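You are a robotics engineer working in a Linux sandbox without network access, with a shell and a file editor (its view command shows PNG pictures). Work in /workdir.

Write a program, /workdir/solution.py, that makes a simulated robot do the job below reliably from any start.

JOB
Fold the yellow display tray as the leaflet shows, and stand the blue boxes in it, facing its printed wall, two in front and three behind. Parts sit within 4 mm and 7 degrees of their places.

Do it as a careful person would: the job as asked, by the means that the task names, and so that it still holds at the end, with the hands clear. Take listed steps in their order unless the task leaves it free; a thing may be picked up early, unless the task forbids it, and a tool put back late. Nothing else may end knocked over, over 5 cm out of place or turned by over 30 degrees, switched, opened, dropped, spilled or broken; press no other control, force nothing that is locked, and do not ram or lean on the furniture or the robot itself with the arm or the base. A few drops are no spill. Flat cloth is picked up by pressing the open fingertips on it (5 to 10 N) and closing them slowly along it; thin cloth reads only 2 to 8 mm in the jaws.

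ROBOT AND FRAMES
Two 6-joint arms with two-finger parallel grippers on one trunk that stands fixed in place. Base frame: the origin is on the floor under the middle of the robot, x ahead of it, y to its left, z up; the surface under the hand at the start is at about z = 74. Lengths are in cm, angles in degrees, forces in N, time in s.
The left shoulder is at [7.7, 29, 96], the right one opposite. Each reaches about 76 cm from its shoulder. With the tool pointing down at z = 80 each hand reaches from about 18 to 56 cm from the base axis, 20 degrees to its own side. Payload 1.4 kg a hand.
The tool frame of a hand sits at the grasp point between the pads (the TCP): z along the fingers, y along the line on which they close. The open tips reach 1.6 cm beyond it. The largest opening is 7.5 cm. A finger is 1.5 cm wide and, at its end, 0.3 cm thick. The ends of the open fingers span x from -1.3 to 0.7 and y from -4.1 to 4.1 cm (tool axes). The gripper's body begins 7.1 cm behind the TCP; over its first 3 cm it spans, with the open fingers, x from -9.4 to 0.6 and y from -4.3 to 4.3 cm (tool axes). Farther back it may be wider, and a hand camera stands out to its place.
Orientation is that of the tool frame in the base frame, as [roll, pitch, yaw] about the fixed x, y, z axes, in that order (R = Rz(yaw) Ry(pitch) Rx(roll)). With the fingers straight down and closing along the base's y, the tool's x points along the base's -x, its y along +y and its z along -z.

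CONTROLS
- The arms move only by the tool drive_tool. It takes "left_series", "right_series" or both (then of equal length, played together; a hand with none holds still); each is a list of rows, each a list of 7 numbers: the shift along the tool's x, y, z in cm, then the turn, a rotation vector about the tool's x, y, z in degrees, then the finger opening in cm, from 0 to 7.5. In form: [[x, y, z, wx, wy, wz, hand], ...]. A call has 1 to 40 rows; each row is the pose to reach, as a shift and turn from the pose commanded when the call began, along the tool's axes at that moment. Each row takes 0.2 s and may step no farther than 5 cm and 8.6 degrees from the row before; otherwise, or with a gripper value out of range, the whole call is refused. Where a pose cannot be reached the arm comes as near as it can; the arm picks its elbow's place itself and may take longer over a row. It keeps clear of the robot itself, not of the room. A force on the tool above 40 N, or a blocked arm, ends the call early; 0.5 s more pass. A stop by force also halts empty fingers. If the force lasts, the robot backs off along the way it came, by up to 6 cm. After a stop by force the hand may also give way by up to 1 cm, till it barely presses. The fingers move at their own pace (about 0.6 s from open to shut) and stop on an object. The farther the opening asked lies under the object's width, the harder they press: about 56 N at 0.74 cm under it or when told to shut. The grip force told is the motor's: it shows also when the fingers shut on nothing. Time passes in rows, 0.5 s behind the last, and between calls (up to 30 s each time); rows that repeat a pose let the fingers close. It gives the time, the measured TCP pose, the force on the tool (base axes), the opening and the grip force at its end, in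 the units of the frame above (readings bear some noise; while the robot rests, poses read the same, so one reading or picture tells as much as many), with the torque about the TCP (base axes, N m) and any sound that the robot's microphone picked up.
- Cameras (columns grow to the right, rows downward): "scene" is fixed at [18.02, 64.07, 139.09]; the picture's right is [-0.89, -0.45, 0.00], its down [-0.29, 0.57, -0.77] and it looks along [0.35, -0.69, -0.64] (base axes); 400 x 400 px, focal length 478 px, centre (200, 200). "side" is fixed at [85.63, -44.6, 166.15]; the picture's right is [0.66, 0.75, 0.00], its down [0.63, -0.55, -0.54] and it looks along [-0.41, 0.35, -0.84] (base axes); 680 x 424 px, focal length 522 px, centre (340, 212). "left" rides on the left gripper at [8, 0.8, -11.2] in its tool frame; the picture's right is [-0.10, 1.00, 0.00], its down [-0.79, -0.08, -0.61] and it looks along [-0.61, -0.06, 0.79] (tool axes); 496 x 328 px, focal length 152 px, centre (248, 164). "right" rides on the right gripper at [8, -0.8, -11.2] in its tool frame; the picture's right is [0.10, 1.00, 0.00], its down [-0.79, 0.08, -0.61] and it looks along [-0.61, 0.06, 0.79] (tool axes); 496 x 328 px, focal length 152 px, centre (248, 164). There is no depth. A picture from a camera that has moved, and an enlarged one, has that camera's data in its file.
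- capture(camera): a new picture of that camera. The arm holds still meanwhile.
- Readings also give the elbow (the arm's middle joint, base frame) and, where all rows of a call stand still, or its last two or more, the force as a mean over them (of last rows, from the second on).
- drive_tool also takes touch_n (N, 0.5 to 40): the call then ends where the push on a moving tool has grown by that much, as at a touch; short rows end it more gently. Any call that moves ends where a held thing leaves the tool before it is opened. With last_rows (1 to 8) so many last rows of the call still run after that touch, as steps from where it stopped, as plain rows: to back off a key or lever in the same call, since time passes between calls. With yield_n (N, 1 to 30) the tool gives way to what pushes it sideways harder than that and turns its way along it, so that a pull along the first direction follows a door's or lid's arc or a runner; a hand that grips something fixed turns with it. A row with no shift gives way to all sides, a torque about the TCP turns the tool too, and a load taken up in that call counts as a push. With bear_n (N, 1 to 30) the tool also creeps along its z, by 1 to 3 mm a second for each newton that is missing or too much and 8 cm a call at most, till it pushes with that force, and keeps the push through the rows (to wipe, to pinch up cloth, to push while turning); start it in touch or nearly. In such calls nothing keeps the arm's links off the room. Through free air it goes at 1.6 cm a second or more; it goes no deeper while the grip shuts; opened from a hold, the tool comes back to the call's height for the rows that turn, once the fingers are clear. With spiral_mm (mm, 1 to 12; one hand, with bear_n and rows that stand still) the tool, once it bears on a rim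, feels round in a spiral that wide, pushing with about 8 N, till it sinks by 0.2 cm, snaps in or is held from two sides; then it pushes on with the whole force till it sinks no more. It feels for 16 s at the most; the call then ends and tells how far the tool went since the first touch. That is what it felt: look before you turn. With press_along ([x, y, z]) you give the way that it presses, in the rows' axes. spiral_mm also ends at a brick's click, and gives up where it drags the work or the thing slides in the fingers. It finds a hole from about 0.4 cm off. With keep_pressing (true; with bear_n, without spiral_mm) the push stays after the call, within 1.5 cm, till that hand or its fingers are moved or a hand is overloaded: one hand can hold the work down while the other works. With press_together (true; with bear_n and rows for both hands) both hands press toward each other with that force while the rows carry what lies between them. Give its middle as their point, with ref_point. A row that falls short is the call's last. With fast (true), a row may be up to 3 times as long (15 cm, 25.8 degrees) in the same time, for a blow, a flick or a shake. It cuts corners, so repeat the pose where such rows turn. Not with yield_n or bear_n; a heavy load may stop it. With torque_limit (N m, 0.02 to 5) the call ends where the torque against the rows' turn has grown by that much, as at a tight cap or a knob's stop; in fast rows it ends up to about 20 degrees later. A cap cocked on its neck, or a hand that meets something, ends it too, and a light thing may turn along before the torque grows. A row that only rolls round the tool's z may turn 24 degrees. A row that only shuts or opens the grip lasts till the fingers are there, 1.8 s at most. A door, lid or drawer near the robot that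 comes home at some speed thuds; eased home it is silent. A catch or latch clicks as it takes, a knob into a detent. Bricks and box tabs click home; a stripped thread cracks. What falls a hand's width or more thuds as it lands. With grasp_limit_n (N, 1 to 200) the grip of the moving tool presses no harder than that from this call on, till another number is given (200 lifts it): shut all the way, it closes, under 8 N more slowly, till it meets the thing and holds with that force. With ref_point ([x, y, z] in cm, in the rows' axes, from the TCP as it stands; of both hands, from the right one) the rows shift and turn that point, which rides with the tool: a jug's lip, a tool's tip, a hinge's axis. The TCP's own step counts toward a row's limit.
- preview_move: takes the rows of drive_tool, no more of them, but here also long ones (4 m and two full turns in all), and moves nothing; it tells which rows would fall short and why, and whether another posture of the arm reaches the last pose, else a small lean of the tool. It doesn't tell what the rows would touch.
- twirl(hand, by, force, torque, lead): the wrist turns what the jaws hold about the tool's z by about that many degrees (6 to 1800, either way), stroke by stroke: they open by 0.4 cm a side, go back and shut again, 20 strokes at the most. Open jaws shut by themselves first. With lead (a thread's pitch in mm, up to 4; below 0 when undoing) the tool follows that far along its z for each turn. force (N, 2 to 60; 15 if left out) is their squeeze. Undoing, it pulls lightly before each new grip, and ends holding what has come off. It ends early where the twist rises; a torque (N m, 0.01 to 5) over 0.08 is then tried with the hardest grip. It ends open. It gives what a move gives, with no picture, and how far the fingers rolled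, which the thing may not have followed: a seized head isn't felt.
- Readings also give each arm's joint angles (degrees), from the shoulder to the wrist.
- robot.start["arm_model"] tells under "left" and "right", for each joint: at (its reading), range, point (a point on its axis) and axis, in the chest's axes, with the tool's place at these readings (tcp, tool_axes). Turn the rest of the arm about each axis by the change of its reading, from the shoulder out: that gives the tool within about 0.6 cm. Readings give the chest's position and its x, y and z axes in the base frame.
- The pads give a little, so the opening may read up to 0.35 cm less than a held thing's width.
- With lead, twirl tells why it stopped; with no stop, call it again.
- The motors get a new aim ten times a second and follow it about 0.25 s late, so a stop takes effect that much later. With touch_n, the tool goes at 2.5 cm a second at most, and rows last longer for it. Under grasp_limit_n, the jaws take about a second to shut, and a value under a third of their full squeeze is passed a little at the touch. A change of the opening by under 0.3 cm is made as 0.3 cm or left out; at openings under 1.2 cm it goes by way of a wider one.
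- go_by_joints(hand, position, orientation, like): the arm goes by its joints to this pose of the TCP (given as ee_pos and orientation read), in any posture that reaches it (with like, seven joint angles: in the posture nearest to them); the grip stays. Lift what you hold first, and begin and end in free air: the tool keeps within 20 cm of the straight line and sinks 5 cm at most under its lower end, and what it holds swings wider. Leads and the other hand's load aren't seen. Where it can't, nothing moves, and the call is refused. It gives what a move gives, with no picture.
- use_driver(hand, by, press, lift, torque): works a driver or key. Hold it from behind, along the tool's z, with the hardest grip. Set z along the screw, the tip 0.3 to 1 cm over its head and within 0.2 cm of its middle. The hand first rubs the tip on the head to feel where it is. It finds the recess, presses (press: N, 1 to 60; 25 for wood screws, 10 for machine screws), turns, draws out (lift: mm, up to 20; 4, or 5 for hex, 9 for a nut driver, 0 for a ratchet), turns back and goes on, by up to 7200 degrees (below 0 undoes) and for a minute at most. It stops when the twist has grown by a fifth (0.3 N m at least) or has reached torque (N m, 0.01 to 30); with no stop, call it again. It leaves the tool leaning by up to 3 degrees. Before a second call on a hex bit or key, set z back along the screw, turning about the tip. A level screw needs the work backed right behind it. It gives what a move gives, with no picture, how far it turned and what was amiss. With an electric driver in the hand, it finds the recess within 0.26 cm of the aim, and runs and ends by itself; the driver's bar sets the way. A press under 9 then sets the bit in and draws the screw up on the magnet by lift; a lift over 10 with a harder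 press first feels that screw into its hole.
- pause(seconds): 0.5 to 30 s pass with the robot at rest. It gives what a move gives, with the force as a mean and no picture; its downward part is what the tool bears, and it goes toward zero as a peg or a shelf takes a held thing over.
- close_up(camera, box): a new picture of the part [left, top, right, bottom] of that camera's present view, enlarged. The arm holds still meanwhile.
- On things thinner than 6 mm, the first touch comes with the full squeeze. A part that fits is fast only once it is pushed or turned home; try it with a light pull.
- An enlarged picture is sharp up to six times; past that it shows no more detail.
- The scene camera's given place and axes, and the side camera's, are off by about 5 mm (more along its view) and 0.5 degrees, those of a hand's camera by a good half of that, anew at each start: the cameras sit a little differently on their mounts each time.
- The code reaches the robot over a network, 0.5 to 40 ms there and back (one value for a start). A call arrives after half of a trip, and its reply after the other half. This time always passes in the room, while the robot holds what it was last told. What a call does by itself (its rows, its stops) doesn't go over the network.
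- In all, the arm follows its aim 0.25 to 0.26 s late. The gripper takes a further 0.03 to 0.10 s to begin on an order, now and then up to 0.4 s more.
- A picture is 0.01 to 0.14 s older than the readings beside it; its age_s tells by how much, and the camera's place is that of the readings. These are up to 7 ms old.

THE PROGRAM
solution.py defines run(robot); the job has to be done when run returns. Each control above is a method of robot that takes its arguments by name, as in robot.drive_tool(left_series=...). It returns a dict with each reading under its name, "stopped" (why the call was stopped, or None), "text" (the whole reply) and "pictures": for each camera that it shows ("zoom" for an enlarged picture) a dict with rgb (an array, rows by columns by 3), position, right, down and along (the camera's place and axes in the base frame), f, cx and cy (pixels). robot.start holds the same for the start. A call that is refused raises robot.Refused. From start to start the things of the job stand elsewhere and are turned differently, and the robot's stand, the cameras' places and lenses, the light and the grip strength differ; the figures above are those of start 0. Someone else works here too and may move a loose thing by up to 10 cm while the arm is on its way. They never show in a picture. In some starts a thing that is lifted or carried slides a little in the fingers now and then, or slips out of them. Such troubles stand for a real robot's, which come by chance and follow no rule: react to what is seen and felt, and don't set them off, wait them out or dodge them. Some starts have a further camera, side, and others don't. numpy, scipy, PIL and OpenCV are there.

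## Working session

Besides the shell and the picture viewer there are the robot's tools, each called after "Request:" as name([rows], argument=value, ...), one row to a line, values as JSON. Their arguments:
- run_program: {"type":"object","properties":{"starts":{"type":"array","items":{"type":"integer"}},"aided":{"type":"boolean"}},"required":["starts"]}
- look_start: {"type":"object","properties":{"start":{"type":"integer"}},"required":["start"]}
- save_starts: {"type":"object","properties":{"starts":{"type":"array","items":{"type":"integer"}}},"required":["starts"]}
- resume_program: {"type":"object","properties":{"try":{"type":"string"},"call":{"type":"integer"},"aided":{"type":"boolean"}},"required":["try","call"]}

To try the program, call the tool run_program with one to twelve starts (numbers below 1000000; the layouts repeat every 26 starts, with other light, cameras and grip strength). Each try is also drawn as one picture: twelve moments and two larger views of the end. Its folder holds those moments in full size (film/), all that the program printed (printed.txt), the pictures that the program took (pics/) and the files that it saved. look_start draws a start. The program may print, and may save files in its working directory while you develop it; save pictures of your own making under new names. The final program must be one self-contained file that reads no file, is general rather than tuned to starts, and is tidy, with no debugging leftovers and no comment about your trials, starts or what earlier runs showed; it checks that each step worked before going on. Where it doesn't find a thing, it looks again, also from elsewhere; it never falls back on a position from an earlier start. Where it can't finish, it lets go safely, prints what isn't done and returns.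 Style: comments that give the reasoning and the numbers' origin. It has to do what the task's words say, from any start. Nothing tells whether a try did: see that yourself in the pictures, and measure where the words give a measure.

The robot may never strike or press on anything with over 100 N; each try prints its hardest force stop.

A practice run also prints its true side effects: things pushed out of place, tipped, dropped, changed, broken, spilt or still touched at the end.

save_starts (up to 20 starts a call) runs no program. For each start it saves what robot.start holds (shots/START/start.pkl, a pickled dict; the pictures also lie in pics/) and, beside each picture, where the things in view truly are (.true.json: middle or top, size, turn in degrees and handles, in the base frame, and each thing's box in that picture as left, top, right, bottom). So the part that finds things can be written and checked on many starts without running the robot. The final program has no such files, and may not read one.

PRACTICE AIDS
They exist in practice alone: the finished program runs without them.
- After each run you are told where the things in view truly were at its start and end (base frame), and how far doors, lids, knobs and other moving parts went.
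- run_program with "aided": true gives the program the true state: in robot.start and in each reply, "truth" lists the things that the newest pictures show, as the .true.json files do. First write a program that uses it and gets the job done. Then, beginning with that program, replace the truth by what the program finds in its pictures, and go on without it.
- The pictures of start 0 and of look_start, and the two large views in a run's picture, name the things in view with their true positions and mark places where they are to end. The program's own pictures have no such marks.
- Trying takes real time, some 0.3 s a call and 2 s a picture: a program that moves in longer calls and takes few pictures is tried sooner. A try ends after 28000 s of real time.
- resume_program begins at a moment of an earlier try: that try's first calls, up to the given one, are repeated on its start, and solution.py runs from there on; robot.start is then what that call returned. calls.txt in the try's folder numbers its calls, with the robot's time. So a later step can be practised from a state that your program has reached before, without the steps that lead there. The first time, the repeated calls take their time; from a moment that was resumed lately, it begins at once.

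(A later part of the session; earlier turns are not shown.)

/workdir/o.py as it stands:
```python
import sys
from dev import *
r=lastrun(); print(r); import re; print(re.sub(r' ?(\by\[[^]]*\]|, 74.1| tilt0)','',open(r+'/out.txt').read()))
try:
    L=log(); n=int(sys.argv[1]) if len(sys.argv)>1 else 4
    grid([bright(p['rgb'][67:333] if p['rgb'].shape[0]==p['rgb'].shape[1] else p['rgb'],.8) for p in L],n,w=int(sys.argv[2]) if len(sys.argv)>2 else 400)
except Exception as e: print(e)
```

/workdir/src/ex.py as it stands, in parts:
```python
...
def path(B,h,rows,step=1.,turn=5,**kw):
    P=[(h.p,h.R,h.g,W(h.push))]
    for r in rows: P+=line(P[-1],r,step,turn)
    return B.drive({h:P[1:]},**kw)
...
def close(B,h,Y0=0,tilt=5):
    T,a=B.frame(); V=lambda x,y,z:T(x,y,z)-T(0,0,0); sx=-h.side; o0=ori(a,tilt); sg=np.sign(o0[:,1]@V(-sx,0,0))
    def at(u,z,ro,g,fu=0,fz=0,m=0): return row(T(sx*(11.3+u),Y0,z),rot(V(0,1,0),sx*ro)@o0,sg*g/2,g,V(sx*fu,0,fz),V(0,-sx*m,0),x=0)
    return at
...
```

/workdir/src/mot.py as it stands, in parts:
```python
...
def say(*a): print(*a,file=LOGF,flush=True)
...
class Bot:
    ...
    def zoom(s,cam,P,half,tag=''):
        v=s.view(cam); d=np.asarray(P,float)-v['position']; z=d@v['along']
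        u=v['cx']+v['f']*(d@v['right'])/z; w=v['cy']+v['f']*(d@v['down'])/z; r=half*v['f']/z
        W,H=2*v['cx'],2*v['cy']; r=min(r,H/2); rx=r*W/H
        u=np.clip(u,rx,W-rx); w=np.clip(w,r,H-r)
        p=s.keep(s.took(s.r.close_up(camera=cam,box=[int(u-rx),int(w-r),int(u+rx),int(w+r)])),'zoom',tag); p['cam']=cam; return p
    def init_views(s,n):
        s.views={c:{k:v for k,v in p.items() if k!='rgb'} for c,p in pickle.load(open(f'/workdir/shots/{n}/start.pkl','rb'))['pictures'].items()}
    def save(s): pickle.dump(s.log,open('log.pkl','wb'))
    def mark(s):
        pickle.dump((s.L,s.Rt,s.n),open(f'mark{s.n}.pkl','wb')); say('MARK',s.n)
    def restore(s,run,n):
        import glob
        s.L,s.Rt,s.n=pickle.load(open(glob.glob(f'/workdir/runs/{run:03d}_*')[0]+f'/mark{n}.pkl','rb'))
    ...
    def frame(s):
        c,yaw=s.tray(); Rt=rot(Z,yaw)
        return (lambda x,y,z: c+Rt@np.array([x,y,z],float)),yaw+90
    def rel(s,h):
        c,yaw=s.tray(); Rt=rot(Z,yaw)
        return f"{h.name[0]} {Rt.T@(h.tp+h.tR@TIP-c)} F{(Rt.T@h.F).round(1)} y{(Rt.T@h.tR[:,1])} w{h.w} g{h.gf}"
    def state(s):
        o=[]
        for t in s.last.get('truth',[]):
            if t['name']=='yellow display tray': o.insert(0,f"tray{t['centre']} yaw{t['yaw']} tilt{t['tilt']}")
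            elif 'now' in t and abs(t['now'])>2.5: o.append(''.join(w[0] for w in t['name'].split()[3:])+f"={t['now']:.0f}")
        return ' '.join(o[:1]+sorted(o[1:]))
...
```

Request:
resume_program(try="051_start11", call=202, aided=true)

```text
start 11: the program ran to its end; ended at 467 s after 37 calls; force stops 0; side effects: offer tray is still touched; offer tray right inner is still touched; picture: runs/052_start11/film.png
truly, at the start (base frame, cm): yellow display tray middle [47.2, -6.9, 74.1], turned -91.0 degrees; cistern block box middle [40.4, 20.1, 78.1], turned -107.0 degrees; cistern block box middle [49.7, 25.2, 78.1], turned -81.0 degrees; cistern block box middle [28.3, -24.8, 78.1], turned -69.0 degrees; cistern block box middle [41.0, -40.0, 78.1], turned -106.0 degrees; cistern block box middle [57.0, -37.3, 78.1], turned -111.0 degrees; yellow display tray left front ear middle [38.1, 7.4, 74.1], turned to 0.0 degrees (shut 90.0, open 0.0); yellow display tray left outer wall middle [47.6, 7.1, 74.1], turned to 0.0 degrees (shut 90.0, open 0.0); yellow display tray left wall top middle [47.6, 10.1, 74.1], turned to 0.0 degrees (shut 90.0, open 0.0); yellow display tray front wall middle [37.7, -6.7, 74.1], turned to 0.0 degrees (shut 90.0, open 0.0); yellow display tray left inner wall middle [47.7, 13.0, 74.1], turned to 0.0 degrees (shut 90.0, open 0.0); yellow display tray left back ear middle [57.0, 6.9, 74.1], turned to 0.0 degrees (shut 90.0, open 0.0); yellow display tray back wall middle [56.8, -7.1, 74.1], turned to 0.0 degrees (shut 90.0, open 0.0); yellow display tray right front ear middle [37.5, -20.8, 74.1], turned to 0.0 degrees (shut 90.0, open 0.0); yellow display tray right outer wall middle [46.9,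 -20.9, 74.1], turned to 0.0 degrees (shut 90.0, open 0.0); yellow display tray right wall top middle [46.8, -23.9, 74.1], turned to 0.0 degrees (shut 90.0, open 0.0)
truly, at the end (base frame, cm): yellow display tray middle [38.4, -3.4, 74.1], turned -98.0 degrees; cistern block box middle [57.7, 17.1, 78.1], turned -90.0 degrees; cistern block box middle [50.2, 25.6, 78.1], turned -81.0 degrees; cistern block box middle [51.5, -29.1, 78.1], turned -91.0 degrees; cistern block box middle [59.6, -26.9, 78.1], turned -90.0 degrees; cistern block box middle [57.0, -37.3, 78.1], turned -111.0 degrees; yellow display tray right inner wall middle [37.0, -13.2, 77.6], turned to 117.7 degrees (shut 90.0, open 0.0); yellow display tray right outer wall middle [36.8, -14.7, 76.8], turned to 88.8 degrees (shut 90.0, open 0.0); yellow display tray right wall top middle [36.8, -14.5, 79.7], turned to 39.1 degrees (shut 90.0, open 0.0); yellow display tray right front ear middle [33.0, -13.7, 76.8], turned to 89.5 degrees (shut 90.0, open 0.0); yellow display tray right back ear middle [40.8, -14.9, 76.9], turned to 89.5 degrees (shut 90.0, open 0.0); yellow display tray front wall middle [31.5, -2.4, 76.8], turned to 87.9 degrees (shut 90.0, open 0.0); yellow display tray back wall middle [45.4, -4.4, 76.8], turned to 86.6 degrees (shut 90.0, open 0.0); yellow display tray left outer wall middle [40.5, 10.4, 74.2], turned to 0.5 degrees (shut 90.0, open 0.0); yellow display tray left front ear middle [31.7, 11.2, 76.6], turned to -36.4 degrees (shut 90.0, open 0.0); yellow display tray left wall top middle [40.9, 13.4, 74.2], turned to 0.2 degrees (shut 90.0, open 0.0)
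truly, parts that move: yellow display tray left front ear turns from 90 (shut) to 0 (open) degrees: 0 at the start, -72.5 to 0 on the way, -36.4 at the end; yellow display tray left outer wall turns from 90 (shut) to 0 (open) degrees: 0 at the start, 0 to 0.5 on the way, 0.5 at the end; yellow display tray left wall top turns from 90 (shut) to 0 (open) degrees: 0 at the start, 0 to 0.2 on the way, 0.2 at the end; yellow display tray front wall turns from 90 (shut) to 0 (open) degrees: 0 at the start, 0 to 159.9 on the way, 87.9 at the end; yellow display tray left inner wall turns from 90 (shut) to 0 (open) degrees: 0 at the start, 0 to 19.7 on the way, 19.7 at the end; yellow display tray left back ear turns from 90 (shut) to 0 (open) degrees: 0 at the start, -48.2 to 0 on the way, -34.6 at the end; yellow display tray back wall turns from 90 (shut) to 0 (open) degrees: 0 at the start, 0 to 152.9 on the way, 86.6 at the end; yellow display tray right front ear turns from 90 (shut) to 0 (open) degrees: 0 at the start, -72.5 to 162.7 on the way, 89.5 at the end
```

```bash
cd /workdir; python o.py 3 400
```

```text
/workdir/runs/052_start11
got 4 r [16.23 -6.94  2.39] F[-0.6 -2.1  1. ] w2.37 g0.8 tray[38.5, -3.4] yaw-98.0 bw=90 lbe=-35 lfe=-36 liw=20 rfe=-9 riw=20
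ear 90 r [10.97 -1.88  2.57] F[ 2.6 -4.   1.4] w0.26 g17.6 tray[38.4, -3.4] yaw-98.0 bw=90 lbe=-35 lfe=-36 rbe=-35 rfe=90 riw=20
ear 162 r [ 6.09 -5.28  2.65] F[-2.1  4.6  0.7] w0.26 g18.1 tray[38.4, -3.4] yaw-98.0 bw=90 fw=90 lbe=-35 lfe=-36 liw=20 rfe=163
free tray[38.4, -3.4] yaw-98.0 bw=90 fw=90 lbe=-35 lfe=-36 liw=20 rfe=85
got 0 r [16.44  6.88  2.68] F[ 0.6  0.6 -0.3] w2.92 g0.4 tray[38.4, -3.4] yaw-98.0 bw=90 lbe=-35 lfe=-36 liw=20 rbe=-11 riw=20
ear 90 r [11.    1.68  2.66] F[0.9 1.1 0.4] w0.22 g25.3 tray[38.4, -3.4] yaw-98.0 bw=90 lbe=-35 lfe=-36 rbe=89 rfe=85 riw=20
ear 162 r [6.09 5.01 2.64] F[ 4.2 -3.5  0.4] w0.26 g25.9 tray[38.4, -3.4] yaw-98.0 bw=89 fw=90 lbe=-35 lfe=-36 liw=20 rbe=157 rfe=85
free tray[38.4, -3.4] yaw-98.0 bw=90 fw=90 lbe=-35 lfe=-36 liw=20 rbe=83 rfe=85
MARK 214
MARK 221
(-2.2, 7.5, 40, 4.8, -1.5, -1.5) 0.4 r [10.5   0.    6.42] F[ 0.2 -1.1  2.9] w4.81 g0.7 tray[38.4, -3.4] yaw-98.0 bw=86 fw=88 lfe=-36 rbe=89 rfe=89 riw=56 row=82 rwt=12
(-3.1, 5.8, 32, 4.6, -1.5, -3) 0.45 r [9.65 0.02 5.15] F[ 1.7 -3.4  3.2] w4.51 g0.9 tray[38.4, -3.4] yaw-98.0 bw=86 fw=88 lfe=-36 rbe=90 rfe=90 riw=71 row=90 rwt=13
(-3.1, 4.5, 22, 4, -1.5, -4) 0.08 r [9.95 0.05 3.78] F[ 2.7 -3.4  3.6] w4.03 g0.8 tray[38.4, -3.4] yaw-98.0 bw=86 fw=88 lfe=-36 rbe=90 rfe=90 riw=105 row=90 rwt=12
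(-2.7, 3.3, 14, 3.2, -1, -4) -0.03 r [10.16  0.05  2.96] F[0.6 1.1 2.7] w3.33 g0.7 tray[38.4, -3.4] yaw-98.0 bw=86 fw=88 lfe=-36 rbe=89 rfe=89 riw=128 row=87 rwt=10
(-1.9, 2.3, 7, 2.2, -1, -4) 0.03 r [10.42  0.02  2.49] F[ 2.5 -2.5  6.1] w2.15 g4.6 tray[38.4, -3.4] yaw-98.0 bw=86 fw=88 lfe=-36 rbe=90 rfe=90 riw=139 row=90 rwt=14
(-1.3, 1.8, 2, 1.4, -1, -3) 0.02 r [10.64  0.02  2.38] F[ 2.5 -3.9  5.9] w1.59 g12.4 tray[38.4, -3.4] yaw-98.0 bw=86 fw=88 lfe=-36 rbe=90 rfe=90 riw=132 row=90 rwt=32
(-0.85, 1.7, 0, 0.8, -1, -2) 0.04 r [10.79  0.    2.35] F[ 2.8 -3.7  4.1] w1.18 g26.2 tray[38.4, -3.4] yaw-98.0 bw=86 fw=88 lfe=-36 rbe=90 rfe=90 riw=129 row=91 rwt=42
(-0.85, 1.7, 0, 0.3, -1, -2) -0.34 r [10.94 -0.01  2.23] F[ 1.1 -0.4  3.6] w0.85 g35.5 tray[38.4, -3.4] yaw-98.0 bw=87 fw=88 lfe=-36 rbe=90 rfe=90 riw=124 row=91 rwt=55
(-2, 1.8, 0, 3.5) 0.0 r [11.03  0.15  1.97] F[-1.   0.2  0.6] w3.55 g0.8 tray[38.4, -3.4] yaw-98.0 bw=87 fw=88 lfe=-36 rbe=90 rfe=90 riw=118 row=89 rwt=39
MARK 239
```

```bash
cd /workdir
cat > solution.py <<'E'
import sys; sys.path.insert(0,'/workdir/src')
from ex import *
def run(robot):
    B=Bot(robot); B.init_views(11); B.restore(52,221); L,R=B.L,B.Rt
    at=close(B,R); T,a=B.frame(); ex=T(1,0,0)-T(0,0,0); off=.3
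    for i,A in enumerate(([(9.3,.7,38,0,-1),(8.5,2.8,38,0,-1,1),(7,4.3,38,0,-2,1),(5.2,5.6,38,0,-3),(3.2,6.5,38,0,-3.5),(.8,7,38,1.5,-4),(-1.4,6.9,38,2.3,-4,-2)],
        [(-1.7,6.2,32,2.3,-5,-7)],[(-1.8,5.4,25,2.3,-5,-11)],[(-1.8,4.4,15,2.1,-3,-12)],[(-1.6,3.2,6,1.8,-2,-10)],[(-1.3,1.8,0,1.4,-1,-8)],[(-.85,1.3,0,.8,-1,-6)]*3,[(-.85,1.0,0,.3,-1,-8)]*3,[(-2,1.8,0,3.5)]*3)):
        path(B,R,[at(v[0]+off,*v[1:]) for v in A],grasp_limit_n=40); e=(R.p-R.tp)@ex-off; off+=.5*e
        B.zoom('scene',T(12,0,3),9); say(A[-1],round(e,2),B.rel(R),B.state())
    B.mark(); B.save()
E
```

```text
(no output)
```

Request:
resume_program(try="052_start11", call=221, aided=true)

```text
start 11: the program ran to its end; ended at 467 s after 18 calls; force stops 0; side effects: offer tray is still touched; offer tray right inner is still touched; picture: runs/053_start11/film.png
truly, at the start (base frame, cm): yellow display tray middle [47.2, -6.9, 74.1], turned -91.0 degrees; cistern block box middle [40.4, 20.1, 78.1], turned -107.0 degrees; cistern block box middle [49.7, 25.2, 78.1], turned -81.0 degrees; cistern block box middle [28.3, -24.8, 78.1], turned -69.0 degrees; cistern block box middle [41.0, -40.0, 78.1], turned -106.0 degrees; cistern block box middle [57.0, -37.3, 78.1], turned -111.0 degrees; yellow display tray left front ear middle [38.1, 7.4, 74.1], turned to 0.0 degrees (shut 90.0, open 0.0); yellow display tray left outer wall middle [47.6, 7.1, 74.1], turned to 0.0 degrees (shut 90.0, open 0.0); yellow display tray left wall top middle [47.6, 10.1, 74.1], turned to 0.0 degrees (shut 90.0, open 0.0); yellow display tray front wall middle [37.7, -6.7, 74.1], turned to 0.0 degrees (shut 90.0, open 0.0); yellow display tray left inner wall middle [47.7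, 13.0, 74.1], turned to 0.0 degrees (shut 90.0, open 0.0); yellow display tray left back ear middle [57.0, 6.9, 74.1], turned to 0.0 degrees (shut 90.0, open 0.0); yellow display tray back wall middle [56.8, -7.1, 74.1], turned to 0.0 degrees (shut 90.0, open 0.0); yellow display tray right front ear middle [37.5, -20.8, 74.1], turned to 0.0 degrees (shut 90.0, open 0.0); yellow display tray right outer wall middle [46.9, -20.9, 74.1], turned to 0.0 degrees (shut 90.0, open 0.0); yellow display tray right wall top middle [46.8, -23.9, 74.1], turned to 0.0 degrees (shut 90.0, open 0.0)
truly, at the end (base frame, cm): yellow display tray middle [38.5, -4.6, 74.1], turned -98.0 degrees; cistern block box middle [57.7, 17.1, 78.1], turned -90.0 degrees; cistern block box middle [50.2, 25.6, 78.1], turned -81.0 degrees; cistern block box middle [51.5, -29.1, 78.1], turned -91.0 degrees; cistern block box middle [59.6, -26.9, 78.1], turned -90.0 degrees; cistern block box middle [57.0, -37.3, 78.1], turned -111.0 degrees; yellow display tray right inner wall middle [37.2, -14.2, 77.0], turned to 58.4 degrees (shut 90.0, open 0.0); yellow display tray right wall top middle [37.0, -15.6, 79.4], turned to 97.8 degrees (shut 90.0, open 0.0); yellow display tray right outer wall middle [37.0, -15.9, 76.8], turned to 88.7 degrees (shut 90.0, open 0.0); yellow display tray right back ear middle [41.0, -16.1, 76.9], turned to 89.5 degrees (shut 90.0, open 0.0); yellow display tray right front ear middle [33.1, -15.0, 76.8], turned to 89.5 degrees (shut 90.0, open 0.0); yellow display tray front wall middle [31.6, -3.6, 76.8], turned to 87.8 degrees (shut 90.0, open 0.0); yellow display tray left outer wall middle [40.5, 9.3, 74.2], turned to 0.4 degrees (shut 90.0, open 0.0); yellow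 display tray back wall middle [45.5, -5.6, 76.8], turned to 86.2 degrees (shut 90.0, open 0.0); yellow display tray left front ear middle [31.6, 10.0, 76.6], turned to -36.4 degrees (shut 90.0, open 0.0); yellow display tray left wall top middle [40.9, 12.2, 74.2], turned to 0.3 degrees (shut 90.0, open 0.0)
truly, parts that move: yellow display tray left front ear turns from 90 (shut) to 0 (open) degrees: 0 at the start, -36.5 to 0 on the way, -36.4 at the end; yellow display tray left outer wall turns from 90 (shut) to 0 (open) degrees: 0 at the start, 0 to 0.5 on the way, 0.4 at the end; yellow display tray left wall top turns from 90 (shut) to 0 (open) degrees: 0 at the start, 0 to 0.3 on the way, 0.3 at the end; yellow display tray front wall turns from 90 (shut) to 0 (open) degrees: 0 at the start, 0 to 90.3 on the way, 87.8 at the end; yellow display tray left inner wall turns from 90 (shut) to 0 (open) degrees: 0 at the start, 0 to 19.7 on the way, 19.7 at the end; yellow display tray left back ear turns from 90 (shut) to 0 (open) degrees: 0 at the start, -34.6 to 0 on the way, -34.6 at the end; yellow display tray back wall turns from 90 (shut) to 0 (open) degrees: 0 at the start, 0 to 89.8 on the way, 86.2 at the end; yellow display tray right front ear turns from 90 (shut) to 0 (open) degrees: 0 at the start, -36.5 to 162.7 on the way, 89.5 at the end
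```

```bash
cd /workdir; python o.py 3 400
```

```text
/workdir/runs/053_start11
(-1.4, 6.9, 38, 2.3, -4, -2) 0.64 r [10.11 -0.    7.13] F[ 4.9 -4.8  6.6] w2.29 g0.0 tray[38.4, -3.4] yaw-98.0 bw=86 fw=88 lfe=-36 rbe=90 rfe=90 riw=42 row=90 rwt=7
(-1.7, 6.2, 32, 2.3, -5, -7) 0.42 r [10.06  0.04  6.97] F[ 6.2 -0.7 12.6] w2.26 g0.1 tray[38.4, -3.4] yaw-98.0 bw=86 fw=88 lfe=-36 rbe=90 rfe=90 riw=42 row=90 rwt=12
(-1.8, 5.4, 25, 2.3, -5, -11) 0.45 r [9.97 0.   6.77] F[ 7.  -0.7 18.4] w2.26 g0.1 tray[38.4, -3.4] yaw-98.0 bw=86 fw=88 lfe=-36 rbe=91 rfe=90 riw=44 row=91 rwt=16
(-1.8, 4.4, 15, 2.1, -3, -12) 0.93 r [9.43 0.04 6.2 ] F[ 0.  -1.  17.2] w2.22 g0.1 tray[38.4, -3.4] yaw-98.0 bw=86 fw=88 lfe=-36 rbe=90 rfe=90 riw=38 row=90 rwt=60
(-1.6, 3.2, 6, 1.8, -2, -10) 1.48 r [8.93 0.31 3.55] F[-2.1 -2.4  9.1] w1.78 g0.1 tray[38.4, -3.4] yaw-98.0 bw=86 fw=88 lfe=-36 rbe=90 rfe=90 riw=59 row=89 rwt=98
(-1.3, 1.8, 0, 1.4, -1, -8) 1.53 r [8.92 0.52 2.47] F[-4.2 -4.1  7.4] w1.29 g0.1 tray[38.4, -3.4] yaw-98.0 bw=86 fw=88 lfe=-36 rbe=90 rfe=90 riw=62 row=89 rwt=98
(-0.85, 1.3, 0, 0.8, -1, -6) 1.47 r [9.11 0.71 2.32] F[-10.    0.3  10.7] w0.7 g0.1 tray[38.4, -3.4] yaw-98.0 bw=86 fw=88 lfe=-36 rbe=90 rfe=90 riw=60 row=89 rwt=98
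(-0.85, 1.0, 0, 0.3, -1, -8) 1.03 r [9.28 0.7  2.09] F[-8.4 -1.6 11.8] w0.11 g0.1 tray[38.4, -3.4] yaw-98.0 bw=86 fw=88 lfe=-36 rbe=90 rfe=90 riw=58 row=89 rwt=98
(-2, 1.8, 0, 3.5) 1.51 r [8.02 0.85 3.11] F[-13.1   1.    0.2] w3.4 g0.2 tray[38.5, -4.6] yaw-98.0 bw=86 fw=88 lfe=-36 rbe=90 rfe=90 riw=58 row=89 rwt=98
MARK 239
```

```bash
cd /workdir
cat > solution.py <<'E'
import sys; sys.path.insert(0,'/workdir/src')
from ex import *
def run(robot):
    B=Bot(robot); B.init_views(11); B.restore(52,221); L,R=B.L,B.Rt
    at=close(B,R); T,a=B.frame(); ex=T(1,0,0)-T(0,0,0); off=.3
    for i,A in enumerate(([(9.3,.7,38,0,-1),(8.5,2.8,38,0,-1,1),(7,4.3,38,0,-2,1),(5.2,5.6,38,0,-3),(3.2,6.5,38,2,-3.5),(.8,7,38,4.5,-4),(-1.4,6.9,35,4.5,-4,-3)],
        [(-1.7,6.3,30,4.5,-4,-9)],[(-1.9,5.6,25,4.5,-4,-13)],[(-2.1,4.6,18,4.5,0,-11)],[(-2.2,3.5,10,4,1,-6)],[(-2,2.3,4,3,0,-3)],[(-1.5,1.9,0,1.6,0,0)]*2,[(-.85,1.9,0,.3,0,0)]*4,[(-2,1.8,0,3.5)]*3)):
        path(B,R,[at(v[0]+off,*v[1:]) for v in A],grasp_limit_n=40); e=(R.p-R.tp)@ex-off; off+=.5*e
        B.zoom('scene',T(12,0,3),9); say(A[-1],round(e,2),B.rel(R),B.state())
    B.mark(); B.save()
E
```

```text
(no output)
```

Request:
resume_program(try="052_start11", call=221, aided=true)

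```text
start 11: the program ran to its end; ended at 468 s after 18 calls; force stops 0; side effects: offer tray is still touched; offer tray right inner is still touched; picture: runs/054_start11/film.png
truly, at the start (base frame, cm): yellow display tray middle [47.2, -6.9, 74.1], turned -91.0 degrees; cistern block box middle [40.4, 20.1, 78.1], turned -107.0 degrees; cistern block box middle [49.7, 25.2, 78.1], turned -81.0 degrees; cistern block box middle [28.3, -24.8, 78.1], turned -69.0 degrees; cistern block box middle [41.0, -40.0, 78.1], turned -106.0 degrees; cistern block box middle [57.0, -37.3, 78.1], turned -111.0 degrees; yellow display tray left front ear middle [38.1, 7.4, 74.1], turned to 0.0 degrees (shut 90.0, open 0.0); yellow display tray left outer wall middle [47.6, 7.1, 74.1], turned to 0.0 degrees (shut 90.0, open 0.0); yellow display tray left wall top middle [47.6, 10.1, 74.1], turned to 0.0 degrees (shut 90.0, open 0.0); yellow display tray front wall middle [37.7, -6.7, 74.1], turned to 0.0 degrees (shut 90.0, open 0.0); yellow display tray left inner wall middle [47.7, 13.0, 74.1], turned to 0.0 degrees (shut 90.0, open 0.0); yellow display tray left back ear middle [57.0, 6.9, 74.1], turned to 0.0 degrees (shut 90.0, open 0.0); yellow display tray back wall middle [56.8, -7.1, 74.1], turned to 0.0 degrees (shut 90.0, open 0.0); yellow display tray right front ear middle [37.5, -20.8, 74.1], turned to 0.0 degrees (shut 90.0, open 0.0); yellow display tray right outer wall middle [46.9, -20.9, 74.1], turned to 0.0 degrees (shut 90.0, open 0.0); yellow display tray right wall top middle [46.8, -23.9, 74.1], turned to 0.0 degrees (shut 90.0, open 0.0)
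truly, at the end (base frame, cm): yellow display tray middle [38.4, -3.5, 74.1], turned -98.0 degrees; cistern block box middle [57.7, 17.1, 78.1], turned -90.0 degrees; cistern block box middle [50.2, 25.6, 78.1], turned -81.0 degrees; cistern block box middle [51.5, -29.1, 78.1], turned -91.0 degrees; cistern block box middle [59.6, -26.9, 78.1], turned -90.0 degrees; cistern block box middle [57.0, -37.3, 78.1], turned -111.0 degrees; yellow display tray right inner wall middle [37.0, -13.3, 77.6], turned to 118.4 degrees (shut 90.0, open 0.0); yellow display tray right outer wall middle [36.8, -14.7, 76.8], turned to 88.7 degrees (shut 90.0, open 0.0); yellow display tray right wall top middle [36.8, -14.6, 79.7], turned to 37.2 degrees (shut 90.0, open 0.0); yellow display tray right front ear middle [33.0, -13.8, 76.8], turned to 89.5 degrees (shut 90.0, open 0.0); yellow display tray right back ear middle [40.7, -14.9, 76.8], turned to 89.5 degrees (shut 90.0, open 0.0); yellow display tray front wall middle [31.5, -2.4, 76.8], turned to 88.1 degrees (shut 90.0, open 0.0); yellow display tray back wall middle [45.3, -4.5, 76.8], turned to 88.6 degrees (shut 90.0, open 0.0); yellow display tray left outer wall middle [40.5, 10.4, 74.2], turned to 0.5 degrees (shut 90.0, open 0.0); yellow display tray left front ear middle [31.7, 11.2, 76.6], turned to -36.4 degrees (shut 90.0, open 0.0); yellow display tray left wall top middle [40.9, 13.3, 74.2], turned to 0.2 degrees (shut 90.0, open 0.0)
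truly, parts that move: yellow display tray left front ear turns from 90 (shut) to 0 (open) degrees: 0 at the start, -36.4 to 0 on the way, -36.4 at the end; yellow display tray left outer wall turns from 90 (shut) to 0 (open) degrees: 0 at the start, 0 to 0.5 on the way, 0.5 at the end; yellow display tray left wall top turns from 90 (shut) to 0 (open) degrees: 0 at the start, 0 to 0.2 on the way, 0.2 at the end; yellow display tray front wall turns from 90 (shut) to 0 (open) degrees: 0 at the start, 0 to 90.1 on the way, 88.1 at the end; yellow display tray left inner wall turns from 90 (shut) to 0 (open) degrees: 0 at the start, 0 to 0 on the way, 0 at the end; yellow display tray left back ear turns from 90 (shut) to 0 (open) degrees: 0 at the start, -34.6 to 0 on the way, -34.6 at the end; yellow display tray back wall turns from 90 (shut) to 0 (open) degrees: 0 at the start, 0 to 89.8 on the way, 88.6 at the end; yellow display tray right front ear turns from 90 (shut) to 0 (open) degrees: 0 at the start, 0 to 90.1 on the way, 89.5 at the end
```

```bash
cd /workdir; python o.py 3 400
```

```text
/workdir/runs/054_start11
(-1.4, 6.9, 35, 4.5, -4, -3) 0.65 r [11.04 -0.07  6.13] F[ 1.4 -4.   2. ] w4.48 g0.7 tray[38.4, -3.4] yaw-98.0 bw=86 fw=88 lfe=-36 rbe=89 rfe=89 riw=55 row=86 rwt=11
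(-1.7, 6.3, 30, 4.5, -4, -9) -0.09 r [11.63 -0.02  5.24] F[ 0.3 -4.1  3.6] w4.51 g1.1 tray[38.4, -3.4] yaw-98.0 bw=86 fw=88 lfe=-36 rbe=88 rfe=89 riw=81 row=79 rwt=13
(-1.9, 5.6, 25, 4.5, -4, -13) -0.47 r [11.93 -0.16  3.97] F[ 1.7 -2.7  8.8] w4.51 g1.5 tray[38.4, -3.4] yaw-98.0 bw=88 fw=88 lfe=-36 rbe=94 rfe=88 riw=112 row=78 rwt=12
(-2.1, 4.6, 18, 4.5, 0, -11) -0.58 r [11.95 -0.14  2.9 ] F[-2.8 -1.6  1.5] w4.51 g1.6 tray[38.4, -3.4] yaw-98.0 bw=88 fw=88 lfe=-36 rbe=90 rfe=90 riw=136 row=89 rwt=11
(-2.2, 3.5, 10, 4, 1, -6) -0.28 r [11.37 -0.22  2.53] F[ 0.6 -2.3  3.4] w4.03 g1.2 tray[38.4, -3.4] yaw-98.0 bw=88 fw=88 lfe=-36 rbe=90 rfe=90 riw=140 row=90 rwt=10
(-2, 2.3, 4, 3, 0, -3) 0.55 r [10.13 -0.12  2.04] F[ 1.2 -3.2  2.3] w2.96 g0.9 tray[38.4, -3.5] yaw-98.0 bw=88 fw=88 lfe=-36 rbe=90 rfe=90 riw=140 row=90 rwt=8
(-1.5, 1.9, 0, 1.6, 0, 0) -0.01 r [10.49 -0.13  1.97] F[ 1.3 -1.1  0.9] w1.74 g14.9 tray[38.4, -3.5] yaw-98.0 bw=88 fw=88 lfe=-36 rbe=90 rfe=90 riw=133 row=91 rwt=31
(-0.85, 1.9, 0, 0.3, 0, 0) -0.36 r [10.88 -0.12  1.93] F[0.2 0.5 1. ] w0.89 g33.8 tray[38.4, -3.5] yaw-98.0 bw=89 fw=88 lfe=-36 rbe=90 rfe=90 riw=125 row=91 rwt=53
(-2, 1.8, 0, 3.5) 0.24 r [10.69  0.16  1.75] F[-2.1  2.8  0.4] w3.48 g0.6 tray[38.4, -3.5] yaw-98.0 bw=89 fw=88 lfe=-36 rbe=90 rfe=90 riw=118 row=89 rwt=37
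MARK 239
```

```bash
cd /workdir
cat > solution.py <<'E'
import sys; sys.path.insert(0,'/workdir/src')
from ex import *
def run(robot):
    B=Bot(robot); B.init_views(11); B.restore(52,221); L,R=B.L,B.Rt
    at=close(B,R); T,a=B.frame(); ex=T(1,0,0)-T(0,0,0); off=.3
    for i,A in enumerate(([(9.3,.7,38,0,-1),(6.6,.7,38,0,-3)],[(6.3,2.2,38,0,-2,3),(5.5,3.9,38,0,-2,3),(4.2,5.4,38,0,-3,2)],[(2.2,6.5,38,0,-3.5,1),(-.6,6.8,38,0,-4.5,-1)],
        [(-1,6.3,38,0,-8,-9)],[(-1.3,5.6,38,0,-8,-13)],[(-1,6,38,0,-4,-2),(2.2,7,38,0,-2),(5.5,6,38,0),(5.5,8.5,38,4.4)],
        [(2,8,38,4.4,-1),(-1,7.2,36,4.6,-1.5,-1.5),(-2.8,5.6,30,4.6,-1.5,-2)],[(-3.1,4.2,22,4,-1,-3)],[(-2.6,3,12,3.2,0,-3)],[(-1.8,2.2,5,2.2,0,-2)],[(-1.3,1.9,0,1.4,0,0)],[(-.85,1.9,0,.3,0,0)]*4,[(-2,1.8,0,3.5)]*3)):
        path(B,R,[at(v[0]+off,*v[1:]) for v in A],grasp_limit_n=40); e=(R.p-R.tp)@ex-off; off+=.5*e*(i not in(3,4))
        B.zoom('scene',T(12,0,3),9); say(A[-1],round(e,2),B.rel(R),B.state())
        if i==5: B.mark()
    B.mark(); B.save()
E
```

```text
(no output)
```

Request:
resume_program(try="052_start11", call=221, aided=true)

```text
start 11: the program ran to its end; ended at 474 s after 26 calls; force stops 0; side effects: offer tray is still touched; offer tray right inner is still touched; picture: runs/055_start11/film.png
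truly, at the start (base frame, cm): yellow display tray middle [47.2, -6.9, 74.1], turned -91.0 degrees; cistern block box middle [40.4, 20.1, 78.1], turned -107.0 degrees; cistern block box middle [49.7, 25.2, 78.1], turned -81.0 degrees; cistern block box middle [28.3, -24.8, 78.1], turned -69.0 degrees; cistern block box middle [41.0, -40.0, 78.1], turned -106.0 degrees; cistern block box middle [57.0, -37.3, 78.1], turned -111.0 degrees; yellow display tray left front ear middle [38.1, 7.4, 74.1], turned to 0.0 degrees (shut 90.0, open 0.0); yellow display tray left outer wall middle [47.6, 7.1, 74.1], turned to 0.0 degrees (shut 90.0, open 0.0); yellow display tray left wall top middle [47.6, 10.1, 74.1], turned to 0.0 degrees (shut 90.0, open 0.0); yellow display tray front wall middle [37.7, -6.7, 74.1], turned to 0.0 degrees (shut 90.0, open 0.0); yellow display tray left inner wall middle [47.7, 13.0, 74.1], turned to 0.0 degrees (shut 90.0, open 0.0); yellow display tray left back ear middle [57.0, 6.9, 74.1], turned to 0.0 degrees (shut 90.0, open 0.0); yellow display tray back wall middle [56.8, -7.1, 74.1], turned to 0.0 degrees (shut 90.0, open 0.0); yellow display tray right front ear middle [37.5, -20.8, 74.1], turned to 0.0 degrees (shut 90.0, open 0.0); yellow display tray right outer wall middle [46.9, -20.9, 74.1], turned to 0.0 degrees (shut 90.0, open 0.0); yellow display tray right wall top middle [46.8, -23.9, 74.1], turned to 0.0 degrees (shut 90.0, open 0.0)
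truly, at the end (base frame, cm): yellow display tray middle [38.5, -3.4, 74.1], turned -98.0 degrees; cistern block box middle [57.7, 17.1, 78.1], turned -90.0 degrees; cistern block box middle [50.2, 25.6, 78.1], turned -81.0 degrees; cistern block box middle [51.5, -29.1, 78.1], turned -91.0 degrees; cistern block box middle [59.6, -26.9, 78.1], turned -90.0 degrees; cistern block box middle [57.0, -37.3, 78.1], turned -111.0 degrees; yellow display tray right inner wall middle [37.0, -13.2, 77.7], turned to 117.7 degrees (shut 90.0, open 0.0); yellow display tray right outer wall middle [36.8, -14.6, 76.8], turned to 88.6 degrees (shut 90.0, open 0.0); yellow display tray right wall top middle [36.8, -14.5, 79.7], turned to 37.4 degrees (shut 90.0, open 0.0); yellow display tray right back ear middle [40.8, -14.8, 76.9], turned to 89.4 degrees (shut 90.0, open 0.0); yellow display tray right front ear middle [33.0, -13.7, 76.8], turned to 89.5 degrees (shut 90.0, open 0.0); yellow display tray front wall middle [31.5, -2.3, 76.8], turned to 87.3 degrees (shut 90.0, open 0.0); yellow display tray back wall middle [45.5, -4.4, 76.8], turned to 85.9 degrees (shut 90.0, open 0.0); yellow display tray left outer wall middle [40.5, 10.5, 74.2], turned to 0.5 degrees (shut 90.0, open 0.0); yellow display tray left front ear middle [31.7, 11.2, 76.6], turned to -36.4 degrees (shut 90.0, open 0.0); yellow display tray left wall top middle [40.9, 13.4, 74.2], turned to 0.2 degrees (shut 90.0, open 0.0)
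truly, parts that move: yellow display tray left front ear turns from 90 (shut) to 0 (open) degrees: 0 at the start, -36.4 to 0 on the way, -36.4 at the end; yellow display tray left outer wall turns from 90 (shut) to 0 (open) degrees: 0 at the start, 0 to 0.5 on the way, 0.5 at the end; yellow display tray left wall top turns from 90 (shut) to 0 (open) degrees: 0 at the start, 0 to 0.2 on the way, 0.2 at the end; yellow display tray front wall turns from 90 (shut) to 0 (open) degrees: 0 at the start, 0 to 90.1 on the way, 87.3 at the end; yellow display tray left inner wall turns from 90 (shut) to 0 (open) degrees: 0 at the start, 0 to 0 on the way, 0 at the end; yellow display tray left back ear turns from 90 (shut) to 0 (open) degrees: 0 at the start, -34.6 to 0 on the way, -34.6 at the end; yellow display tray back wall turns from 90 (shut) to 0 (open) degrees: 0 at the start, 0 to 89.8 on the way, 85.9 at the end; yellow display tray right front ear turns from 90 (shut) to 0 (open) degrees: 0 at the start, 0 to 90.1 on the way, 89.5 at the end
```

```bash
cd /workdir; python o.py 4 400
```

```text
/workdir/runs/055_start11
(6.6, 0.7, 38, 0, -3) 0.08 r [17.82 -0.02  1.36] F[ 1.9 -1.5  2.9] w0.0 g20.9 tray[38.5, -3.4] yaw-98.0 bw=90 fw=90 lfe=-36 rbe=83 rfe=85 riw=49 row=7 rwt=9
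(4.2, 5.4, 38, 0, -3, 2) 0.13 r [15.35  0.02  5.85] F[ 2.3  0.4 -4. ] w0.0 g20.9 tray[38.5, -3.4] yaw-98.0 bw=87 fw=88 lfe=-36 rbe=85 rfe=86 riw=32 row=50 rwt=5
(-0.6, 6.8, 38, 0, -4.5, -1) 0.44 r [10.23  0.12  7.52] F[ 2.7 -0.4 -0.3] w0.0 g20.5 tray[38.5, -3.4] yaw-98.0 bw=86 fw=88 lfe=-36 rbe=90 rfe=90 riw=33 row=90 rwt=5
(-1, 6.3, 38, 0, -8, -9) 0.6 r [9.66 0.09 6.78] F[1.3 0.3 6.7] w0.0 g20.5 tray[38.5, -3.4] yaw-98.0 bw=86 fw=88 lfe=-36 rbe=90 rfe=90 riw=54 row=90 rwt=13
(-1.3, 5.6, 38, 0, -8, -13) 0.66 r [ 9.32 -0.08  5.43] F[0.3 1.2 7.4] w0.0 g20.5 tray[38.5, -3.4] yaw-98.0 bw=86 fw=88 lfe=-36 rbe=90 rfe=90 riw=88 row=90 rwt=26
(5.5, 8.5, 38, 4.4) -0.58 r [19.13  0.01  7.13] F[-1.7  1.  -2.4] w4.37 g0.0 tray[38.5, -3.4] yaw-98.0 bw=86 fw=88 lfe=-36 rbe=84 rfe=85 riw=44 row=48 rwt=10
MARK 233
(-2.8, 5.6, 30, 4.6, -1.5, -2) 0.14 r [10.34 -0.14  4.76] F[ 2.4 -3.7  3.6] w4.66 g0.5 tray[38.5, -3.4] yaw-98.0 bw=85 fw=87 lfe=-36 rbe=89 rfe=89 riw=78 row=88 rwt=18
(-3.1, 4.2, 22, 4, -1, -3) 0.1 r [ 9.94 -0.06  3.79] F[0.7 0.1 2.4] w4.0 g0.7 tray[38.5, -3.4] yaw-98.0 bw=85 fw=87 lfe=-36 rbe=90 rfe=90 riw=95 row=90 rwt=23
(-2.6, 3, 12, 3.2, 0, -3) -0.05 r [10.29 -0.03  2.8 ] F[ 1.7 -4.5  2.3] w3.18 g0.3 tray[38.5, -3.4] yaw-98.0 bw=85 fw=87 lfe=-36 rbe=89 rfe=89 riw=119 row=87 rwt=23
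(-1.8, 2.2, 5, 2.2, 0, -2) 0.1 r [10.46  0.    2.49] F[ 1.7 -4.   4. ] w2.07 g1.5 tray[38.5, -3.4] yaw-98.0 bw=85 fw=87 lfe=-36 rbe=90 rfe=90 riw=134 row=90 rwt=21
(-1.3, 1.9, 0, 1.4, 0, 0) 0.03 r [10.65 -0.03  2.4 ] F[ 3.8 -4.9  2. ] w1.52 g10.1 tray[38.5, -3.4] yaw-98.0 bw=86 fw=87 lfe=-36 rbe=90 rfe=90 riw=130 row=90 rwt=36
(-0.85, 1.9, 0, 0.3, 0, 0) -0.33 r [10.94 -0.01  2.33] F[ 1.  -1.9  2. ] w0.89 g50.7 tray[38.5, -3.4] yaw-98.0 bw=86 fw=87 lfe=-36 rbe=90 rfe=90 riw=126 row=91 rwt=51
(-2, 1.8, 0, 3.5) 0.15 r [10.89  0.33  2.1 ] F[-2.6  1.8  0.9] w3.48 g0.5 tray[38.5, -3.4] yaw-98.0 bw=86 fw=87 lfe=-36 rbe=89 rfe=90 riw=118 row=89 rwt=37
MARK 247
```

```bash
cd /workdir
cat > solution.py <<'E'
import sys; sys.path.insert(0,'/workdir/src')
from ex import *
def run(robot):
    B=Bot(robot); B.init_views(11); B.restore(52,221); L,R=B.L,B.Rt
    at=close(B,R); T,a=B.frame(); ex=T(1,0,0)-T(0,0,0); off=.2
    for i,A in enumerate(([(9.3,.7,38,0,-.5),(6.6,.7,38,0,-2)],[(6.2,2.2,35,0,-1,1.5),(5.3,3.8,28,0,-1.5,1.5),(4,5.2,22,0,-2,1.5)],[(2.1,6.2,15,0,-2.5,1),(-.4,6.5,10,0,-3.5,0)],
        [(-.7,6.1,10,0,-6,-12)],[(-1.1,5.3,10,0,-3,-16)],[(-1.8,4,10,0,2,-8)],[(-1.8,5.5,10,0,0,-2),(0,7.2,20,0,-2),(2.2,7.5,30,0,-1),(5.5,7,38,0),(5.5,9,38,4.4)],
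        [(2,8,38,4.4,-1),(-1,7.2,36,4.6,-1.5,-1.5),(-2.8,5.6,30,4.6,-1.5,-2)],[(-3.1,4.2,22,4,-1,-3)],[(-2.6,3,12,3.2,0,-3)],[(-1.8,2.2,5,2.2,0,-2)],[(-1.3,1.9,0,1.4,0,0)],[(-.85,1.9,0,.3,0,0)]*4,[(-2,1.8,0,3.5)]*3)):
        path(B,R,[at(v[0]+off,*v[1:]) for v in A],grasp_limit_n=40); e=(R.p-R.tp)@ex-off; off+=.5*e*(i>6)
        B.zoom('scene',T(12,0,3),9); say(A[-1],round(e,2),B.rel(R),B.state())
        if i==6: B.mark()
    B.mark(); B.save()
E
```

```text
(no output)
```

Request:
resume_program(try="052_start11", call=221, aided=true)

```text
start 11: the program ran to its end; ended at 476 s after 28 calls; force stops 0; side effects: offer tray is still touched; offer tray right inner is still touched; picture: runs/056_start11/film.png
truly, at the start (base frame, cm): yellow display tray middle [47.2, -6.9, 74.1], turned -91.0 degrees; cistern block box middle [40.4, 20.1, 78.1], turned -107.0 degrees; cistern block box middle [49.7, 25.2, 78.1], turned -81.0 degrees; cistern block box middle [28.3, -24.8, 78.1], turned -69.0 degrees; cistern block box middle [41.0, -40.0, 78.1], turned -106.0 degrees; cistern block box middle [57.0, -37.3, 78.1], turned -111.0 degrees; yellow display tray left front ear middle [38.1, 7.4, 74.1], turned to 0.0 degrees (shut 90.0, open 0.0); yellow display tray left outer wall middle [47.6, 7.1, 74.1], turned to 0.0 degrees (shut 90.0, open 0.0); yellow display tray left wall top middle [47.6, 10.1, 74.1], turned to 0.0 degrees (shut 90.0, open 0.0); yellow display tray front wall middle [37.7, -6.7, 74.1], turned to 0.0 degrees (shut 90.0, open 0.0); yellow display tray left inner wall middle [47.7, 13.0, 74.1], turned to 0.0 degrees (shut 90.0, open 0.0); yellow display tray left back ear middle [57.0, 6.9, 74.1], turned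 to 0.0 degrees (shut 90.0, open 0.0); yellow display tray back wall middle [56.8, -7.1, 74.1], turned to 0.0 degrees (shut 90.0, open 0.0); yellow display tray right front ear middle [37.5, -20.8, 74.1], turned to 0.0 degrees (shut 90.0, open 0.0); yellow display tray right outer wall middle [46.9, -20.9, 74.1], turned to 0.0 degrees (shut 90.0, open 0.0); yellow display tray right wall top middle [46.8, -23.9, 74.1], turned to 0.0 degrees (shut 90.0, open 0.0)
truly, at the end (base frame, cm): yellow display tray middle [38.5, -3.2, 74.1], turned -98.0 degrees; cistern block box middle [57.7, 17.1, 78.1], turned -90.0 degrees; cistern block box middle [50.2, 25.6, 78.1], turned -81.0 degrees; cistern block box middle [51.5, -29.1, 78.1], turned -91.0 degrees; cistern block box middle [59.6, -26.9, 78.1], turned -90.0 degrees; cistern block box middle [57.0, -37.3, 78.1], turned -111.0 degrees; yellow display tray right outer wall middle [36.9, -14.5, 76.8], turned to 88.6 degrees (shut 90.0, open 0.0); yellow display tray right inner wall middle [37.2, -12.7, 77.1], turned to 55.6 degrees (shut 90.0, open 0.0); yellow display tray right wall top middle [37.0, -14.2, 79.4], turned to 96.6 degrees (shut 90.0, open 0.0); yellow display tray right front ear middle [33.1, -13.6, 76.8], turned to 89.5 degrees (shut 90.0, open 0.0); yellow display tray right back ear middle [40.9, -14.7, 76.8], turned to 89.5 degrees (shut 90.0, open 0.0); yellow display tray front wall middle [31.6, -2.3, 76.8], turned to 87.0 degrees (shut 90.0, open 0.0); yellow display tray back wall middle [45.5, -4.2, 76.8], turned to 87.5 degrees (shut 90.0, open 0.0); yellow display tray left outer wall middle [40.5, 10.6, 74.2], turned to 0.4 degrees (shut 90.0, open 0.0); yellow display tray left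 front ear middle [31.7, 11.3, 76.6], turned to -36.4 degrees (shut 90.0, open 0.0); yellow display tray left wall top middle [40.9, 13.6, 74.2], turned to 0.2 degrees (shut 90.0, open 0.0)
truly, parts that move: yellow display tray left front ear turns from 90 (shut) to 0 (open) degrees: 0 at the start, -36.4 to 0 on the way, -36.4 at the end; yellow display tray left outer wall turns from 90 (shut) to 0 (open) degrees: 0 at the start, 0 to 0.5 on the way, 0.4 at the end; yellow display tray left wall top turns from 90 (shut) to 0 (open) degrees: 0 at the start, 0 to 0.2 on the way, 0.2 at the end; yellow display tray front wall turns from 90 (shut) to 0 (open) degrees: 0 at the start, 0 to 90.1 on the way, 87 at the end; yellow display tray left inner wall turns from 90 (shut) to 0 (open) degrees: 0 at the start, 0 to 0 on the way, 0 at the end; yellow display tray left back ear turns from 90 (shut) to 0 (open) degrees: 0 at the start, -34.6 to 0 on the way, -34.6 at the end; yellow display tray back wall turns from 90 (shut) to 0 (open) degrees: 0 at the start, 0 to 89.8 on the way, 87.5 at the end; yellow display tray right front ear turns from 90 (shut) to 0 (open) degrees: 0 at the start, 0 to 90.1 on the way, 89.5 at the end
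```

```bash
cd /workdir; python o.py 4 400
```

```text
/workdir/runs/056_start11
(6.6, 0.7, 38, 0, -2) -0.25 r [18.38  0.05  1.04] F[2.2 1.9 1.8] w0.0 g20.8 tray[38.5, -3.2] yaw-98.0 bw=90 fw=90 lfe=-36 rbe=83 rfe=85 riw=47 row=5 rwt=9
(4, 5.2, 22, 0, -2, 1.5) -0.11 r [15.6 -0.1  5.3] F[ 2.4  0.7 -2.6] w0.0 g21.1 tray[38.5, -3.2] yaw-98.0 bw=87 fw=88 lfe=-36 rbe=84 rfe=86 riw=32 row=48 rwt=5
(-0.4, 6.5, 10, 0, -3.5, 0) 0.19 r [10.88 -0.05  6.81] F[ 5.8 -2.9 -0.2] w0.0 g20.1 tray[38.5, -3.2] yaw-98.0 bw=86 fw=88 lfe=-36 rbe=90 rfe=90 riw=32 row=90 rwt=6
(-0.7, 6.1, 10, 0, -6, -12) 0.56 r [10.2  -0.05  6.17] F[ 6.3 -1.6 10.2] w0.0 g20.8 tray[38.5, -3.2] yaw-98.0 bw=86 fw=88 lfe=-36 rbe=90 rfe=90 riw=49 row=90 rwt=33
(-1.1, 5.3, 10, 0, -3, -16) 0.86 r [ 9.5  -0.01  4.36] F[-1.7  0.2  7.4] w0.0 g21.0 tray[38.5, -3.2] yaw-98.0 bw=86 fw=88 lfe=-36 rbe=89 rfe=89 riw=52 row=86 rwt=84
(-1.8, 4, 10, 0, 2, -8) -0.12 r [ 9.84 -0.15  3.1 ] F[-1.7 -2.1  3.9] w0.0 g20.7 tray[38.5, -3.2] yaw-98.0 bw=86 fw=88 lfe=-36 rbe=90 rfe=90 riw=60 row=89 rwt=98
(5.5, 9, 38, 4.4) -0.07 r [18.82 -0.12  7.53] F[-1.4  0.  -2.1] w4.37 g0.0 tray[38.5, -3.2] yaw-98.0 bw=86 fw=88 lfe=-36 rbe=84 rfe=85 riw=30 row=49 rwt=50
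MARK 235
(-2.8, 5.6, 30, 4.6, -1.5, -2) -0.02 r [10.71 -0.1   4.38] F[ 1.8 -2.1  2.3] w4.66 g0.2 tray[38.5, -3.2] yaw-98.0 bw=85 fw=87 lfe=-36 rbe=87 rfe=88 riw=38 row=71 rwt=72
(-3.1, 4.2, 22, 4, -1, -3) 0.08 r [10.16 -0.07  3.62] F[ 2.2 -3.8  3.8] w4.0 g0.6 tray[38.5, -3.2] yaw-98.0 bw=87 fw=87 lfe=-36 rbe=93 rfe=89 riw=45 row=81 rwt=75
(-2.6, 3, 12, 3.2, 0, -3) 0.16 r [10.3  -0.04  2.74] F[ 1.2 -2.9  2.8] w3.18 g0.3 tray[38.5, -3.2] yaw-98.0 bw=88 fw=87 lfe=-36 rbe=89 rfe=89 riw=53 row=87 rwt=87
(-1.8, 2.2, 5, 2.2, 0, -2) 0.22 r [10.55 -0.03  2.48] F[ 1.5 -2.9  3.1] w2.18 g1.3 tray[38.5, -3.2] yaw-98.0 bw=88 fw=87 lfe=-36 rbe=90 rfe=90 riw=58 row=89 rwt=98
(-1.3, 1.9, 0, 1.4, 0, 0) 0.23 r [10.62 -0.05  2.53] F[ 3.2 -1.6  3.9] w1.85 g30.6 tray[38.5, -3.2] yaw-98.0 bw=88 fw=87 lfe=-36 rbe=90 rfe=90 riw=65 row=89 rwt=96
(-0.85, 1.9, 0, 0.3, 0, 0) 0.13 r [10.62 -0.05  2.53] F[ 3.4 -2.5  3.3] w1.85 g30.9 tray[38.5, -3.2] yaw-98.0 bw=88 fw=87 lfe=-36 rbe=90 rfe=90 riw=65 row=89 rwt=95
(-2, 1.8, 0, 3.5) 0.28 r [10.91  0.21  2.18] F[-4.   3.4  1.6] w3.55 g0.7 tray[38.5, -3.2] yaw-98.0 bw=88 fw=87 lfe=-36 rbe=90 rfe=90 riw=56 row=89 rwt=97
MARK 249
```

```bash
cd /workdir
cat > solution.py <<'E'
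import sys; sys.path.insert(0,'/workdir/src')
from ex import *
def run(robot):
    B=Bot(robot); B.init_views(11); B.restore(56,235); L,R=B.L,B.Rt
    at=close(B,R); T,a=B.frame(); ex=T(1,0,0)-T(0,0,0); off=.2
    for i,A in enumerate((
        [(2,8,38,4.4,-1),(-1,7.2,36,4.6,-1.5,-1.5),(-2.8,5.6,30,4.6,-1.5,-2),(-3.2,4.2,18,4.4,-1,-3)],[(-3.2,2.2,0,3.7,0,-2)],[(-2.2,2.2,2,2.5,0,-1)]*2,[(-1.4,2.4,4,1.6,0,0)]*2,[(-.85,2.6,2,.9,0,0)]*2,[(-.55,2.6,0,.3,0,0)]*4,[(-.55,1.6,-4,.3,0,-12)]*2,[(-2,1.8,0,3.5)]*3)):
        path(B,R,[at(v[0]+off,*v[1:]) for v in A],grasp_limit_n=40); e=(R.p-R.tp)@ex-off; off+=.5*e*(i<3)
        B.zoom('scene',T(12,0,3),9); say(A[-1],round(e,2),B.rel(R),B.state())
    B.mark(); B.save()
E
```

```text
(no output)
```

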